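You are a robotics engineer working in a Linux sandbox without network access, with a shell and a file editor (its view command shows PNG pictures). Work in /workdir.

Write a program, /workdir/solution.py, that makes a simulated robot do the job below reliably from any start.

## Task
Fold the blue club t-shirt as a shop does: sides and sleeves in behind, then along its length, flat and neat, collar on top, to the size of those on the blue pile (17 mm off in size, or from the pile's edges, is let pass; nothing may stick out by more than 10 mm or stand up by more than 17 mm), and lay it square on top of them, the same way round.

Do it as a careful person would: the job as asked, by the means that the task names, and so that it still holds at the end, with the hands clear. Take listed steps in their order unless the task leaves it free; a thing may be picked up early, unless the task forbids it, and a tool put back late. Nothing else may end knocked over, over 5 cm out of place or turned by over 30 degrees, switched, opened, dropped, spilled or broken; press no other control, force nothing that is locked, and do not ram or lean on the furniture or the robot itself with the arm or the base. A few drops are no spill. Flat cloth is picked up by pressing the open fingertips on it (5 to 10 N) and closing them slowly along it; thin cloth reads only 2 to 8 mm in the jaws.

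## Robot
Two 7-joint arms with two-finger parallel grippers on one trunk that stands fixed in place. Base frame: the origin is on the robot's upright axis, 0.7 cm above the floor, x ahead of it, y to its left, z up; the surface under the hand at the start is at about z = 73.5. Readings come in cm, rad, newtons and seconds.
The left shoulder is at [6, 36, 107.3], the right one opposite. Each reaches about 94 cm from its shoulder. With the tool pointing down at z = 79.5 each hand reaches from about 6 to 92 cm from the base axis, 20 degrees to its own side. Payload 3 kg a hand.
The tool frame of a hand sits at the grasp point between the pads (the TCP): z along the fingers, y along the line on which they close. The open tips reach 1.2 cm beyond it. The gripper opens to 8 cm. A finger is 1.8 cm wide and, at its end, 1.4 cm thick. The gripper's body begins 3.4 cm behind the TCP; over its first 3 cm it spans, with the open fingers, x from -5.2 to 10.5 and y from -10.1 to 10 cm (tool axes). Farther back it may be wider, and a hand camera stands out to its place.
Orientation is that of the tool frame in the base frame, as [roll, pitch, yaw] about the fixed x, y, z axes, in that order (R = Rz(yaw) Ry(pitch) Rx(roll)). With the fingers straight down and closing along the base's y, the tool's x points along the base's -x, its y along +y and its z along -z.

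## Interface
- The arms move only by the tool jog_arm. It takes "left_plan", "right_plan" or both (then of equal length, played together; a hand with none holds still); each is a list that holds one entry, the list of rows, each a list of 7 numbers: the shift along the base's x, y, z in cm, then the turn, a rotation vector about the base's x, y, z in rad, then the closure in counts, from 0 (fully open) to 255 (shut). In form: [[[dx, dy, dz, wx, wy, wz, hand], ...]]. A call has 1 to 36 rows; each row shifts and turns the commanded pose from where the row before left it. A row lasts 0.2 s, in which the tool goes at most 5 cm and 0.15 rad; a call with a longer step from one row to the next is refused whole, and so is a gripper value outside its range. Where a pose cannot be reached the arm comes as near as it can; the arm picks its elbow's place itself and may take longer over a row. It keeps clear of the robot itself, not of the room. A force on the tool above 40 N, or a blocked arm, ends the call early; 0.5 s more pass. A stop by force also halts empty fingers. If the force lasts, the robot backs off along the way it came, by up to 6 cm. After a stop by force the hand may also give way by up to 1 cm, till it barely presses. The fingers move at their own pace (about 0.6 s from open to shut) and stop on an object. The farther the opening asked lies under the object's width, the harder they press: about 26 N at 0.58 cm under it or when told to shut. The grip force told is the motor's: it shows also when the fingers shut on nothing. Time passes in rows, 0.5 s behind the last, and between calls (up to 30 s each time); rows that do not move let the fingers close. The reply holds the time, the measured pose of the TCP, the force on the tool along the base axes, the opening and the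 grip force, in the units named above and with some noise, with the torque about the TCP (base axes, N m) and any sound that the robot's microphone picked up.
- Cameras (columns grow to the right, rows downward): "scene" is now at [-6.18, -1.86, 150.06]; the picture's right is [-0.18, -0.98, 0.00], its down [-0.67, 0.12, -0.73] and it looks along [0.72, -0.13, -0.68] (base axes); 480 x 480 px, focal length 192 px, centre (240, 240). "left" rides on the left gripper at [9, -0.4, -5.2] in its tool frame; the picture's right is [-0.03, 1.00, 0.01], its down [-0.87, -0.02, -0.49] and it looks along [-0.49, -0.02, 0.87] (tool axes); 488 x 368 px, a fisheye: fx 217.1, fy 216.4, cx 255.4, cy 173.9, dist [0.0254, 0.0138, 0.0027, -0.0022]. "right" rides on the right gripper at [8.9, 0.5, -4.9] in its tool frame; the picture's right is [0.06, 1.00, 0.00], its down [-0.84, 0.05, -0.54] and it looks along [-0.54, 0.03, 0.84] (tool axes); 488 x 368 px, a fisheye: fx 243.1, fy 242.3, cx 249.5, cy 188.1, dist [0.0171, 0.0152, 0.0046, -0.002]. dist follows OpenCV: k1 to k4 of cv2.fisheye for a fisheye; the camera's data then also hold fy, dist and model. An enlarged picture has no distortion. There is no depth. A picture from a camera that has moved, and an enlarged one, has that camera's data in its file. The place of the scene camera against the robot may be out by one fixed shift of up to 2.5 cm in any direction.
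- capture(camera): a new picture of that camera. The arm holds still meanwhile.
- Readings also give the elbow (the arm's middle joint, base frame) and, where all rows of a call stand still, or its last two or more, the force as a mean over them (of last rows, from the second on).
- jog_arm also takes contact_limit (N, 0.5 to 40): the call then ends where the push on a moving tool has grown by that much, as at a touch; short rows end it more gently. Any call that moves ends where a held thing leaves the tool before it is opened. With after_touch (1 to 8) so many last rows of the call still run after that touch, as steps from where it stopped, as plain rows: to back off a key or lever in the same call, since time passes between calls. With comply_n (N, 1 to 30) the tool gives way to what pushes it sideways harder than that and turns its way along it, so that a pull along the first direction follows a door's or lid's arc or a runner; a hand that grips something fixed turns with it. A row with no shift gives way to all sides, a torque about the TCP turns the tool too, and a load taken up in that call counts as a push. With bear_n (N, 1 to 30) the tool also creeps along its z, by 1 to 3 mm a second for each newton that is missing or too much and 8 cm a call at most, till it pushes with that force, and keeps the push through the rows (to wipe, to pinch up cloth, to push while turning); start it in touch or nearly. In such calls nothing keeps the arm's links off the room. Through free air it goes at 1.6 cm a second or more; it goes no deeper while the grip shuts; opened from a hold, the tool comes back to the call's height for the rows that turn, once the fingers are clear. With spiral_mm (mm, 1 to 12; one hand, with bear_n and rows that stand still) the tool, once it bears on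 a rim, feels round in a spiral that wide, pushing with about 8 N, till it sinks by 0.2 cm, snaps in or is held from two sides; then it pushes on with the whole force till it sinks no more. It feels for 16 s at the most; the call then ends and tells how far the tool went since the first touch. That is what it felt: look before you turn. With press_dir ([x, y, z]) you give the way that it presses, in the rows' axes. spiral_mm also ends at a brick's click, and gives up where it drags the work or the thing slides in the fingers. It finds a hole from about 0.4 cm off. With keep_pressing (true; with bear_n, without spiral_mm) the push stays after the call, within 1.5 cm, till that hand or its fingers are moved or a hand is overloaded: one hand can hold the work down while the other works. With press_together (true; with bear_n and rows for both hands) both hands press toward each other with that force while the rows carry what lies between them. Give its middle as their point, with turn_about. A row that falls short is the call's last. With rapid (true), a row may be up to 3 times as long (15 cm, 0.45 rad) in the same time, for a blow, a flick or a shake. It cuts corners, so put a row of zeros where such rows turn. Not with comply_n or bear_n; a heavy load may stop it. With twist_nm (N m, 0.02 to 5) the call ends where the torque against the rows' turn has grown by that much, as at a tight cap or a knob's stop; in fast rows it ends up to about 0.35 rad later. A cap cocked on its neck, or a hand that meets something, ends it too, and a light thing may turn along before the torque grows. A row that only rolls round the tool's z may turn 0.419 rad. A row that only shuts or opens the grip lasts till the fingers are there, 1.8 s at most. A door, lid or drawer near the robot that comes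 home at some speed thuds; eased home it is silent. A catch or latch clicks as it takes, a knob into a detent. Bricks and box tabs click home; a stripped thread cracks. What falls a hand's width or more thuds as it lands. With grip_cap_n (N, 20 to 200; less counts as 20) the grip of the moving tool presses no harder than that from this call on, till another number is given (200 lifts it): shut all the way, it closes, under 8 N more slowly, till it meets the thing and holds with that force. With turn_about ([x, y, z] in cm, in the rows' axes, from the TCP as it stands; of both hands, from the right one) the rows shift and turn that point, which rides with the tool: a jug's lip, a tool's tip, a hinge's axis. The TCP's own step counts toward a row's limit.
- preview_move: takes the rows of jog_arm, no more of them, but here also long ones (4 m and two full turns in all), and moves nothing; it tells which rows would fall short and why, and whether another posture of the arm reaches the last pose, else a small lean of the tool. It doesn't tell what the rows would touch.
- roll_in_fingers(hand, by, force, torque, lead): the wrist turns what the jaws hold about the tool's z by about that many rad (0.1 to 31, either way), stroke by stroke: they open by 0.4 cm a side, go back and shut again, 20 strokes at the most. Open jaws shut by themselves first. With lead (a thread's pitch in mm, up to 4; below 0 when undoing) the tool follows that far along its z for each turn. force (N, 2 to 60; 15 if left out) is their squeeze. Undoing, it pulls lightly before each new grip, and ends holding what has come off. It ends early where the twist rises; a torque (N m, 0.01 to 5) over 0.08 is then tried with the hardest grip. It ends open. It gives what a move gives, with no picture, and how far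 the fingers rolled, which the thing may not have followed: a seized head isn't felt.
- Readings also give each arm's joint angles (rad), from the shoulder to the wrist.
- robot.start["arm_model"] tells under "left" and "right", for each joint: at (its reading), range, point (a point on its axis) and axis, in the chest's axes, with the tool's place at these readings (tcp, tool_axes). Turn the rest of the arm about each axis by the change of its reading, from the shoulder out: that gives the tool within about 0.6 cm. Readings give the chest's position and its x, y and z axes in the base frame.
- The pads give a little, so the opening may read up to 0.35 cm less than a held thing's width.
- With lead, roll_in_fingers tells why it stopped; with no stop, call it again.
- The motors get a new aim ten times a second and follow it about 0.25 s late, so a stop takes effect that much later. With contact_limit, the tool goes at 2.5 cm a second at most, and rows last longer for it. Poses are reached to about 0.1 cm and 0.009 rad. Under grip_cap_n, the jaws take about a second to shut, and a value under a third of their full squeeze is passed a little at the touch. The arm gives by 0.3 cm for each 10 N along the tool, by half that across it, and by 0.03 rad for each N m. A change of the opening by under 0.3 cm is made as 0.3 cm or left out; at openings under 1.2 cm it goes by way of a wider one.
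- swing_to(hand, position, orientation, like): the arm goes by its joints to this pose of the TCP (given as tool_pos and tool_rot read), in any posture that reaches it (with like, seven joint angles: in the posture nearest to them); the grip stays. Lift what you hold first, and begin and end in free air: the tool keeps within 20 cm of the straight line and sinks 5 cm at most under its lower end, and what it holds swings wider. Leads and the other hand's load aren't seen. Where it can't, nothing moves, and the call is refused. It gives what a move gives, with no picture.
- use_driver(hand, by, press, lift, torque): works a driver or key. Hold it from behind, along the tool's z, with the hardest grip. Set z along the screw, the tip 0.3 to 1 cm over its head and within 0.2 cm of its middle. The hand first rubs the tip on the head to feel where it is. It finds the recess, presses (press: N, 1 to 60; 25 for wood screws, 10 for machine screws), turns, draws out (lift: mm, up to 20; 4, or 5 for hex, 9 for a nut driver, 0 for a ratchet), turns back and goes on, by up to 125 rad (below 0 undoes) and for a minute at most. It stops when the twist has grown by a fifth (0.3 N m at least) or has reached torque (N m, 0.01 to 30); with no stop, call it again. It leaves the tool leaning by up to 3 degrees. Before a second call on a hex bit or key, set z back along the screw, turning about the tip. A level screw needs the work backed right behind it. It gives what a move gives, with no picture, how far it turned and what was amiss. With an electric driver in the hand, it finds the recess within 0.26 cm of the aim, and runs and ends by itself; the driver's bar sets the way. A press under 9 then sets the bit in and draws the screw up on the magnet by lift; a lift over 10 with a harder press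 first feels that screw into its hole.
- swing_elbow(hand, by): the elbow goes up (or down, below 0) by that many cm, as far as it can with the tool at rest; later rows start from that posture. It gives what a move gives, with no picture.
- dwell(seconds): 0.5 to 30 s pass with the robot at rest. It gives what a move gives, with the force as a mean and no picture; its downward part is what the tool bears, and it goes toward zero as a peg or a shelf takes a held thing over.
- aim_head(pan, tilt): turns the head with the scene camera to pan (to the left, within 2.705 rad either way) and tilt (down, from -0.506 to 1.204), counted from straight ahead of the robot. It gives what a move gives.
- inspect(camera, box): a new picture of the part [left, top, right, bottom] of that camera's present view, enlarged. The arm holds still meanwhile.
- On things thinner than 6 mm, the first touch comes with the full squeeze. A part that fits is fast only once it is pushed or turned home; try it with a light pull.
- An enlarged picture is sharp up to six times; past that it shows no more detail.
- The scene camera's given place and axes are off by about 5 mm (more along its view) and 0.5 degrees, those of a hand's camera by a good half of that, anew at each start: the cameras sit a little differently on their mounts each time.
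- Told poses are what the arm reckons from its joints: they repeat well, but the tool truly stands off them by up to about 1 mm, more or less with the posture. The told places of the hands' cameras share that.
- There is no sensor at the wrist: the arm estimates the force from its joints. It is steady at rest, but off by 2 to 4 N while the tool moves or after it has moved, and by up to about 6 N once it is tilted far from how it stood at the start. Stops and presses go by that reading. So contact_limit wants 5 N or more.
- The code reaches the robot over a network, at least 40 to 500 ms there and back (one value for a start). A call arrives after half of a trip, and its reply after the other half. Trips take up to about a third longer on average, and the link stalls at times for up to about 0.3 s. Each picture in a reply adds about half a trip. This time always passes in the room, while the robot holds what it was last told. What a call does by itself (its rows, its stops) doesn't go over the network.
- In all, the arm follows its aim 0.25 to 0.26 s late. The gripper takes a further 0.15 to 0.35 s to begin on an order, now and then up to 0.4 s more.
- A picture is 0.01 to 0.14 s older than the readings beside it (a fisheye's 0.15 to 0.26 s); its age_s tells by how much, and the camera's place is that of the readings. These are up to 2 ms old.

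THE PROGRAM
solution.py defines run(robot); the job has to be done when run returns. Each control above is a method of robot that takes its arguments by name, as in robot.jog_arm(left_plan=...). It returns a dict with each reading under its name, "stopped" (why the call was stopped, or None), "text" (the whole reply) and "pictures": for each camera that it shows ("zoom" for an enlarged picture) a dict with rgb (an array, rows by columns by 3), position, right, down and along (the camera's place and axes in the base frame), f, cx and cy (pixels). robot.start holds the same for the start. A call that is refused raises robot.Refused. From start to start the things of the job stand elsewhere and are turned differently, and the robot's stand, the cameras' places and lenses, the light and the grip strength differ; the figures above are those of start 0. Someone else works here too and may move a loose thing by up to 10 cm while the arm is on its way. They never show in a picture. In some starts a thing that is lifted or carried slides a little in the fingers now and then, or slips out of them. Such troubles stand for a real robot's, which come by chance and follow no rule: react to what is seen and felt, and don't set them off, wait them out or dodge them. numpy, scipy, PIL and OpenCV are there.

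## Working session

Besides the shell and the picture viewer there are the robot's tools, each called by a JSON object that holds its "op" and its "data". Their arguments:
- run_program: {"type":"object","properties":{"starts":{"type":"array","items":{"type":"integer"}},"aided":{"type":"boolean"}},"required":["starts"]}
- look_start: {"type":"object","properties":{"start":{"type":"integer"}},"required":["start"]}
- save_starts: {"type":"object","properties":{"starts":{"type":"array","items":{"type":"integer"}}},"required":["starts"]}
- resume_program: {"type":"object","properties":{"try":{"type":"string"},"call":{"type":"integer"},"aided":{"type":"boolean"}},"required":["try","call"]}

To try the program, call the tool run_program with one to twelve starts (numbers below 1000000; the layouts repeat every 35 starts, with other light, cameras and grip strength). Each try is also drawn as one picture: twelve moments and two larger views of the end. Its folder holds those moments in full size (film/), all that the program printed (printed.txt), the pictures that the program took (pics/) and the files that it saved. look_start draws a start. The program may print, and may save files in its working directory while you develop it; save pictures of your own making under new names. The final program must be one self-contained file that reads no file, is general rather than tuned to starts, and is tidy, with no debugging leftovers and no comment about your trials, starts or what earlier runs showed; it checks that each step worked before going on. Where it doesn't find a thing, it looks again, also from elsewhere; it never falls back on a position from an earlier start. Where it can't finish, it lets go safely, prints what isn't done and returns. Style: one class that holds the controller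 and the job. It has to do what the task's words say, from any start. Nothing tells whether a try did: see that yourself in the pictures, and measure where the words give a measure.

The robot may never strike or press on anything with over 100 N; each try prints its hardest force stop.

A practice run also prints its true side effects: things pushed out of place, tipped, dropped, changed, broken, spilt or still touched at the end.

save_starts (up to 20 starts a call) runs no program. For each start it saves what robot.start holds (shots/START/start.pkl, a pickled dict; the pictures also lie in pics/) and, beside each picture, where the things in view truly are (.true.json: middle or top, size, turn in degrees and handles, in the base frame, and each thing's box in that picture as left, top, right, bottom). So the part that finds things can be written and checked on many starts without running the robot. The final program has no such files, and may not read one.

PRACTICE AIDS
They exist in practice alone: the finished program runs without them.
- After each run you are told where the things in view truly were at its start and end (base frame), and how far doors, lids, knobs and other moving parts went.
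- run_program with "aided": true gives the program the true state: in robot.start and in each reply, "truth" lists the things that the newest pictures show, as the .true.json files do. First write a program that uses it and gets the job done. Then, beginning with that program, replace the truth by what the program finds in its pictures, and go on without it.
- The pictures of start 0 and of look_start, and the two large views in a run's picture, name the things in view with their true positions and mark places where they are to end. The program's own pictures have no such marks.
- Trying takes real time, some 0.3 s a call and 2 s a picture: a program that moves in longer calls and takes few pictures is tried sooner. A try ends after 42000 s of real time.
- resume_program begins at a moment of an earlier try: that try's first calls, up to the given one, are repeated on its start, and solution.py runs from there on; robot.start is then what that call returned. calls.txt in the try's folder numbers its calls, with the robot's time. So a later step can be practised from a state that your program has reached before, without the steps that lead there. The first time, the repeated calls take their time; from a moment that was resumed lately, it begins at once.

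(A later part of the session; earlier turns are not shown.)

{"op": "run_program", "data": {"starts": [37,52,40,58,45,69,62,38], "aided": true}}

```text
start 37: the program ran to its end; ended at 781 s after 411 calls; force stops 0; side effects: club tee is still touched; picture: runs/039_start37/film.png
truly, at the start (base frame, cm): blue club t-shirt middle [74.8, -7.4, 75.8], its own corners (two of the hem, then the upper outer ends) [[76.5, -8.2, 73.3], [73.5, -2.3, 73.3], [71.5, 1.5, 73.7], [80.9, -15.2, 73.3]], the middle of its top edge [75.5, 4.0, 73.3], 24% lying open; pink leader spool middle [64.7, 36.6, 75.1], turned -119.0 degrees; blue washer tub middle [50.0, 39.2, 75.2], turned -37.0 degrees; red spare spool middle [58.8, 41.6, 75.1], turned -89.0 degrees; green cleaner bottle middle [74.5, 39.9, 77.8], turned -65.0 degrees; orange bearing carton middle [43.1, 41.8, 75.3], turned -74.0 degrees; purple wax stick middle [56.4, 48.9, 76.0], turned -42.0 degrees; folded club t-shirt middle [83.6, -38.5, 76.2]; folded club t-shirt middle [82.9, -38.9, 74.2]; yellow grease jar middle [49.7, 49.8, 75.2], turned -79.0 degrees; amber oil dropper middle [61.8, 52.2, 77.4], turned -55.0 degrees; white swab tube middle [68.3, 53.6, 76.8], turned -78.0 degrees
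truly, at the end (base frame, cm): blue club t-shirt middle [73.1, 11.7, 73.6], its own corners (two of the hem, then the upper outer ends) [[56.8, -9.9, 74.4], [46.9, 19.1, 74.5], [77.7, 27.6, 73.3], [90.4, -7.2, 74.2]], the middle of its top edge [91.1, 17.9, 73.4], 94% lying open; pink leader spool middle [64.7, 36.6, 75.1], turned -119.0 degrees; red spare spool middle [58.8, 41.6, 75.1], turned -89.0 degrees; blue washer tub middle [50.0, 39.2, 75.2], turned -37.0 degrees; purple wax stick middle [56.4, 48.9, 76.0], turned -42.0 degrees; green cleaner bottle middle [74.5, 39.9, 77.8], turned -65.0 degrees; amber oil dropper middle [61.8, 52.2, 77.4], turned -55.0 degrees; orange bearing carton middle [43.1, 41.8, 75.3], turned -74.0 degrees; yellow grease jar middle [49.7, 49.8, 75.2], turned -79.0 degrees; white swab tube middle [68.3, 53.6, 76.8], turned -78.0 degrees; folded club t-shirt middle [83.6, -38.5, 76.2]

start 52: the program ran to its end; ended at 600 s after 247 calls; force stops 0; side effects: club tee is still touched; picture: runs/039_start52/film.png
truly, at the start (base frame, cm): blue club t-shirt middle [49.7, 25.7, 77.4], its own corners (two of the hem, then the upper outer ends) [[51.5, 24.9, 75.0], [48.2, 30.8, 75.0], [46.1, 34.4, 75.4], [56.1, 18.2, 74.9]], the middle of its top edge [49.9, 37.1, 75.0], 23% lying open; red spare spool middle [35.4, 61.5, 76.8], turned -88.0 degrees; pink leader spool middle [42.8, 62.6, 76.8], turned -70.0 degrees; folded club t-shirt middle [65.1, -20.3, 77.8]; blue washer tub middle [23.0, 62.3, 76.9], turned -37.0 degrees; folded club t-shirt middle [64.6, -21.0, 75.8]; amber oil dropper middle [42.6, 73.7, 79.1], turned -64.0 degrees; orange bearing carton middle [22.3, 69.4, 77.0], turned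 -65.0 degrees; green cleaner bottle middle [57.4, 72.0, 79.5], turned -60.0 degrees; purple wax stick middle [36.1, 76.2, 77.7], turned -96.0 degrees; yellow grease jar middle [29.0, 74.9, 76.9], turned -44.0 degrees
truly, at the end (base frame, cm): blue club t-shirt middle [67.0, 20.2, 76.0], its own corners (two of the hem, then the upper outer ends) [[55.3, 21.7, 76.1], [64.8, 43.7, 78.2], [53.0, 29.0, 75.0], [75.8, -2.3, 78.6]], the middle of its top edge [60.4, 6.1, 75.2], 53% lying open; folded club t-shirt middle [65.1, -20.3, 77.8]; folded club t-shirt middle [64.6, -21.0, 75.8]; pink leader spool middle [42.8, 62.6, 76.8], turned -70.0 degrees; green cleaner bottle middle [57.4, 72.0, 79.5], turned -60.0 degrees; red spare spool middle [35.4, 61.5, 76.8], turned -88.0 degrees

start 40: the program ran to its end; ended at 630 s after 248 calls; force stops 0; side effects: club tee is still touched; picture: runs/039_start40/film.png
truly, at the start (base frame, cm): blue club t-shirt middle [68.2, 0.5, 77.0], its own corners (two of the hem, then the upper outer ends) [[69.6, -0.8, 74.5], [68.8, 5.8, 74.5], [68.2, 10.0, 74.9], [71.3, -8.8, 74.5]], the middle of its top edge [72.8, 11.1, 74.5], 24% lying open; folded club t-shirt middle [68.6, -34.6, 77.4]; folded club t-shirt middle [67.9, -34.9, 75.4]; blue washer tub middle [58.9, 45.2, 76.4], turned -71.0 degrees
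truly, at the end (base frame, cm): blue club t-shirt middle [71.8, 5.3, 74.9], its own corners (two of the hem, then the upper outer ends) [[48.3, -8.1, 74.9], [50.4, 22.2, 75.0], [81.6, 19.7, 74.7], [78.4, -11.0, 74.5]], the middle of its top edge [90.8, 4.1, 75.9], 89% lying open; folded club t-shirt middle [68.6, -34.6, 77.4]; folded club t-shirt middle [67.9, -34.9, 75.4]; pink leader spool middle [73.0, 45.7, 76.3], turned -104.0 degrees; white swab tube middle [89.2, 55.4, 78.0], turned -80.0 degrees; red spare spool middle [64.5, 48.3, 76.3], turned -97.0 degrees; blue washer tub middle [58.9, 45.2, 76.4], turned -71.0 degrees

start 58: the program ran to its end; ended at 355 s after 163 calls; force stops 0; side effects: none; picture: runs/039_start58/film.png
truly, at the start (base frame, cm): blue club t-shirt middle [51.0, 2.1, 77.7], its own corners (two of the hem, then the upper outer ends) [[52.7, 1.2, 75.2], [49.8, 7.3, 75.3], [47.9, 11.0, 75.7], [56.9, -5.8, 75.2]], the middle of its top edge [51.9, 13.5, 75.3], 24% lying open; folded club t-shirt middle [46.4, -31.1, 78.1]; folded club t-shirt middle [46.0, -31.8, 76.1]; pink leader spool middle [59.6, 39.1, 77.0], turned -70.0 degrees; red spare spool middle [47.7, 41.9, 77.0], turned -64.0 degrees; green cleaner bottle middle [70.3, 40.1, 79.7], turned -55.0 degrees
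truly, at the end (base frame, cm): blue club t-shirt middle [44.6, -30.8, 80.8], its own corners (two of the hem, then the upper outer ends) [[51.9, -28.7, 79.9], [51.1, -31.9, 80.5], [44.5, -27.0, 79.8], [42.1, -29.4, 80.1]], the middle of its top edge [55.8, -29.2, 79.3], 25% lying open; folded club t-shirt middle [46.4, -31.1, 78.0]; folded club t-shirt middle [45.9, -31.8, 76.1]; green cleaner bottle middle [70.3, 40.1, 79.7], turned -55.0 degrees; pink leader spool middle [59.6, 39.1, 77.0], turned -70.0 degrees; purple wax stick middle [54.0, 54.1, 77.9], turned -153.0 degrees; red spare spool middle [47.7, 41.9, 77.0], turned -64.0 degrees; amber oil dropper middle [61.8, 56.9, 79.3], turned -106.0 degrees; white swab tube middle [73.0, 51.1, 78.7], turned -70.0 degrees; yellow grease jar middle [45.2, 51.4, 77.1], turned -105.0 degrees; blue washer tub middle [41.8, 45.1, 77.1], turned -100.0 degrees; orange bearing carton middle [37.9, 58.2, 77.2], turned -92.0 degrees

start 45: the program ran to its end; ended at 565 s after 245 calls; force stops 0; side effects: club tee is still touched; picture: runs/039_start45/film.png
truly, at the start (base frame, cm): blue club t-shirt middle [64.6, -7.0, 76.8], its own corners (two of the hem, then the upper outer ends) [[66.5, -6.6, 74.3], [60.6, -3.5, 74.3], [56.8, -1.6, 74.7], [74.1, -9.8, 74.3]], the middle of its top edge [58.5, 2.8, 74.4], 24% lying open; blue washer tub middle [42.0, 30.0, 76.2], turned -51.0 degrees; pink leader spool middle [49.2, 35.0, 76.1], turned -59.0 degrees; green cleaner bottle middle [62.2, 38.6, 78.8], turned -67.0 degrees; red spare spool middle [41.5, 36.8, 76.1], turned -55.0 degrees; folded club t-shirt middle [68.4, -42.3, 77.2]; folded club t-shirt middle [67.9, -42.9, 75.2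]; purple wax stick middle [47.4, 44.6, 77.0], turned -89.0 degrees; amber oil dropper middle [58.8, 48.9, 78.4], turned -94.0 degrees; yellow grease jar middle [41.7, 47.4, 76.2], turned -101.0 degrees; orange bearing carton middle [34.0, 45.0, 76.3], turned -39.0 degrees; white swab tube middle [67.1, 49.8, 77.8], turned -119.0 degrees
truly, at the end (base frame, cm): blue club t-shirt middle [63.3, 23.4, 75.4], its own corners (two of the hem, then the upper outer ends) [[65.3, 5.7, 74.4], [62.2, 17.0, 75.7], [47.7, 22.8, 74.3], [81.4, 21.2, 74.5]], the middle of its top edge [63.1, 35.9, 74.4], 39% lying open; pink leader spool middle [49.2, 35.0, 76.1], turned -59.0 degrees; green cleaner bottle middle [62.2, 38.6, 78.8], turned -67.0 degrees; blue washer tub middle [42.0, 30.0, 76.2], turned -51.0 degrees; red spare spool middle [41.5, 36.8, 76.1], turned -55.0 degrees; purple wax stick middle [47.4, 44.6, 77.0], turned -89.0 degrees; white swab tube middle [67.1, 49.8, 77.8], turned -119.0 degrees; folded club t-shirt middle [68.4, -42.3, 77.2]; yellow grease jar middle [41.7, 47.4, 76.2], turned -101.0 degrees; folded club t-shirt middle [67.9, -42.9, 75.2]; orange bearing carton middle [34.0, 45.0, 76.3], turned -39.0 degrees

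start 69: the program ran to its end; ended at 398 s after 180 calls; force stops 1, the hardest at 43 N; side effects: none; picture: runs/039_start69/film.png
truly, at the start (base frame, cm): blue club t-shirt middle [72.1, 6.8, 76.4], its own corners (two of the hem, then the upper outer ends) [[73.8, 5.8, 73.9], [71.5, 12.1, 74.0], [70.0, 16.0, 74.4], [77.3, -1.6, 73.9]], the middle of its top edge [74.2, 18.1, 74.0], 24% lying open; red spare spool middle [49.8, 44.3, 75.7], turned -98.0 degrees; pink leader spool middle [55.0, 49.2, 75.7], turned -78.0 degrees; green cleaner bottle middle [62.1, 55.6, 78.4], turned -86.0 degrees; blue washer tub middle [38.8, 43.2, 75.8], turned -72.0 degrees; yellow grease jar middle [47.7, 53.7, 75.8], turned -45.0 degrees; purple wax stick middle [52.5, 57.3, 76.6], turned -80.0 degrees; folded club t-shirt middle [73.1, -34.5, 76.8]; amber oil dropper middle [60.7, 62.4, 78.0], turned -102.0 degrees; white swab tube middle [70.4, 61.8, 77.4], turned -79.0 degrees; folded club t-shirt middle [72.7, -35.3, 74.8]; orange bearing carton middle [36.7, 54.9, 75.9], turned -88.0 degrees
truly, at the end (base frame, cm): blue club t-shirt middle [78.2, -32.9, 78.6], its own corners (two of the hem, then the upper outer ends) [[79.4, -24.5, 77.3], [83.9, -34.3, 77.5], [82.4, -29.9, 78.4], [85.7, -32.0, 74.7]], the middle of its top edge [86.4, -29.8, 74.9], 24% lying open; red spare spool middle [49.8, 44.3, 75.7], turned -98.0 degrees; pink leader spool middle [55.0, 49.2, 75.7], turned -78.0 degrees; folded club t-shirt middle [73.0, -34.5, 76.6]; green cleaner bottle middle [62.1, 55.6, 78.4], turned -86.0 degrees; folded club t-shirt middle [72.7, -35.3, 74.7]; purple wax stick middle [52.5, 57.3, 76.6], turned -80.0 degrees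; yellow grease jar middle [47.7, 53.7, 75.8], turned -45.0 degrees; blue washer tub middle [38.8, 43.2, 75.8], turned -72.0 degrees; amber oil dropper middle [60.7, 62.4, 78.0], turned -102.0 degrees; white swab tube middle [70.4, 61.8, 77.4], turned -79.0 degrees; orange bearing carton middle [36.7, 54.9, 75.9], turned -88.0 degrees

start 62: the program ran to its end; ended at 431 s after 185 calls; force stops 0; side effects: none; picture: runs/039_start62/film.png
truly, at the start (base frame, cm): blue club t-shirt middle [54.8, 15.2, 75.9], its own corners (two of the hem, then the upper outer ends) [[56.6, 14.8, 73.5], [52.4, 19.9, 73.5], [49.7, 23.2, 73.9], [62.4, 8.9, 73.4]], the middle of its top edge [53.0, 26.5, 73.5], 24% lying open; red spare spool middle [38.0, 49.6, 75.2], turned -137.0 degrees; pink leader spool middle [46.9, 53.1, 75.2], turned -106.0 degrees; blue washer tub middle [33.2, 56.5, 75.3], turned -53.0 degrees; amber oil dropper middle [48.5, 61.7, 77.5], turned -86.0 degrees; green cleaner bottle middle [59.1, 59.5, 77.9], turned -21.0 degrees; purple wax stick middle [42.8, 65.3, 76.1], turned -100.0 degrees; yellow grease jar middle [37.1, 65.3, 75.3], turned -95.0 degrees; orange bearing carton middle [29.2, 65.7, 75.4], turned -68.0 degrees; folded club t-shirt middle [69.2, -18.7, 76.3]; white swab tube middle [58.0, 69.2, 76.9], turned -56.0 degrees; folded club t-shirt middle [69.1, -19.5, 74.3]
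truly, at the end (base frame, cm): blue club t-shirt middle [67.2, -19.1, 78.1], its own corners (two of the hem, then the upper outer ends) [[72.5, -12.5, 77.5], [74.4, -18.4, 77.6], [66.9, -14.4, 77.8], [71.8, -17.4, 77.9]], the middle of its top edge [76.6, -10.0, 77.6], 30% lying open; green cleaner bottle middle [59.1, 59.5, 77.9], turned -21.0 degrees; amber oil dropper middle [48.5, 61.7, 77.5], turned -86.0 degrees; pink leader spool middle [46.9, 53.1, 75.2], turned -106.0 degrees; white swab tube middle [58.0, 69.2, 76.9], turned -56.0 degrees; folded club t-shirt middle [69.1, -18.7, 76.1]; purple wax stick middle [42.8, 65.3, 76.1], turned -100.0 degrees; folded club t-shirt middle [69.1, -19.5, 74.3]; red spare spool middle [38.0, 49.6, 75.2], turned -137.0 degrees; yellow grease jar middle [37.1, 65.3, 75.3], turned -95.0 degrees; blue washer tub middle [33.2, 56.5, 75.3], turned -53.0 degrees; orange bearing carton middle [29.2, 65.7, 75.4], turned -68.0 degrees

start 38: the program ran to its end; ended at 369 s after 154 calls; force stops 1, the hardest at 40 N; side effects: none; picture: runs/039_start38/film.png
truly, at the start (base frame, cm): blue club t-shirt middle [47.4, 0.6, 77.7], its own corners (two of the hem, then the upper outer ends) [[49.2, 0.3, 75.2], [44.8, 5.3, 75.2], [41.9, 8.4, 75.6], [55.3, -5.3, 75.2]], the middle of its top edge [45.0, 11.9, 75.2], 24% lying open; folded club t-shirt middle [49.3, -30.5, 78.1]; folded club t-shirt middle [48.9, -31.3, 76.1]; green cleaner bottle middle [55.8, 49.5, 79.7], turned -118.0 degrees; pink leader spool middle [48.0, 48.7, 77.0], turned -127.0 degrees; white swab tube middle [52.8, 57.5, 78.7], turned -120.0 degrees; red spare spool middle [33.6, 47.4, 77.0], turned -41.0 degrees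; amber oil dropper middle [47.3, 63.0, 79.3], turned -73.0 degrees; purple wax stick middle [40.5, 60.1, 77.9], turned -101.0 degrees; blue washer tub middle [30.3, 53.6, 77.1], turned -77.0 degrees; yellow grease jar middle [33.9, 59.6, 77.1], turned -74.0 degrees
truly, at the end (base frame, cm): blue club t-shirt middle [48.0, -31.0, 79.9], its own corners (two of the hem, then the upper outer ends) [[57.5, -26.2, 79.8], [58.4, -29.4, 79.6], [47.8, -25.9, 79.3], [51.1, -34.8, 79.8]], the middle of its top edge [58.7, -28.8, 79.6], 25% lying open; green cleaner bottle middle [55.8, 49.5, 79.7], turned -118.0 degrees; folded club t-shirt middle [49.2, -30.5, 77.9]; white swab tube middle [52.8, 57.5, 78.7], turned -120.0 degrees; pink leader spool middle [48.0, 48.7, 77.0], turned -127.0 degrees; folded club t-shirt middle [48.9, -31.3, 76.0]; amber oil dropper middle [47.3, 63.0, 79.3], turned -73.0 degrees; purple wax stick middle [40.5, 60.1, 77.9], turned -101.0 degrees; red spare spool middle [33.6, 47.4, 77.0], turned -41.0 degrees; yellow grease jar middle [33.9, 59.6, 77.1], turned -74.0 degrees; blue washer tub middle [30.3, 53.6, 77.1], turned -77.0 degrees; orange bearing carton middle [27.0, 60.7, 77.2], turned -101.0 degrees
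```

```bash
cd /workdir && wc -l dev/main.py && cat dev/brief.py && ls runs | tail -20
```

```text
1124 dev/main.py
# compact one-paragraph logs of the last (or given) batch
import sys,glob,re
n=sys.argv[1] if len(sys.argv)>1 else sorted(glob.glob('runs/*'))[-1][5:8]
ab=dict(survey='',pick='P',draw_out='D',lay_hanging_side_out='Ly',lay_by_hem='HEM',lay_by_shoulders='SH',unroll_sleeve='u',fold_side='FS',fold_length='FL',carry_to_pile='C',touch_stack='',pat_flat='pat',square_up='SQ',let_go='go')
for r in sorted(glob.glob('runs/%s_*'%n),key=lambda r:int(r.split('start')[1])):
    o=[]
    for l in open(r+'/log.txt'):
        w=l.split()
        if not w: continue
        if w[0] in ab: o.append(ab[w[0]]+(w[-1][:3] if w[0]=='pat_flat' else ''))
        elif w[0]=='look':
            L=float(re.search(r' L(\S+)',l)[1]); W=float(re.search(r' W(\S+)',l)[1]); m=re.search(r'flat/sl (\d) 0(\S{3})\S* 0(\S{3})',l)
            if L>33 and W>27 and m: o.append('(%s %s%s)'%m.groups())
        elif w[0]=='pinch' and o and o[-1]=='C': o.append(w[-3])
        elif w[0]=='stack': o.append('{'+re.sub(r' emb \[.*?\]','',' '.join(w[3:]))+'}')
        elif w[0]=='swing': o.append('sw'+w[2][0])
        elif w[0]=='>' and 'changed by as much' not in l: o.append('>%s:%s'%(w[1],' '.join(w[3:])[:130]))
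        elif w[0]=='!': o.append('!wall'+w[4])
        elif w[0] in('Spreading','Trying','Not','The','STOP') or 'Error' in w[0]: o.append('<'+l.strip().split(': ')[-1]+'>')
        elif w[0] in('end','NARROWER'): o.append(' '.join(w[1:]))
    print(r.split('start')[1]+':',' '.join(x for x in o if x))
031_start2
031_start23
031_start31
031_start5
031_start6
032_start5
033_start5
034_start5
035_start18
036_start18
037_start5
038_start5
039_start37
039_start38
039_start40
039_start45
039_start52
039_start58
039_start62
039_start69
```

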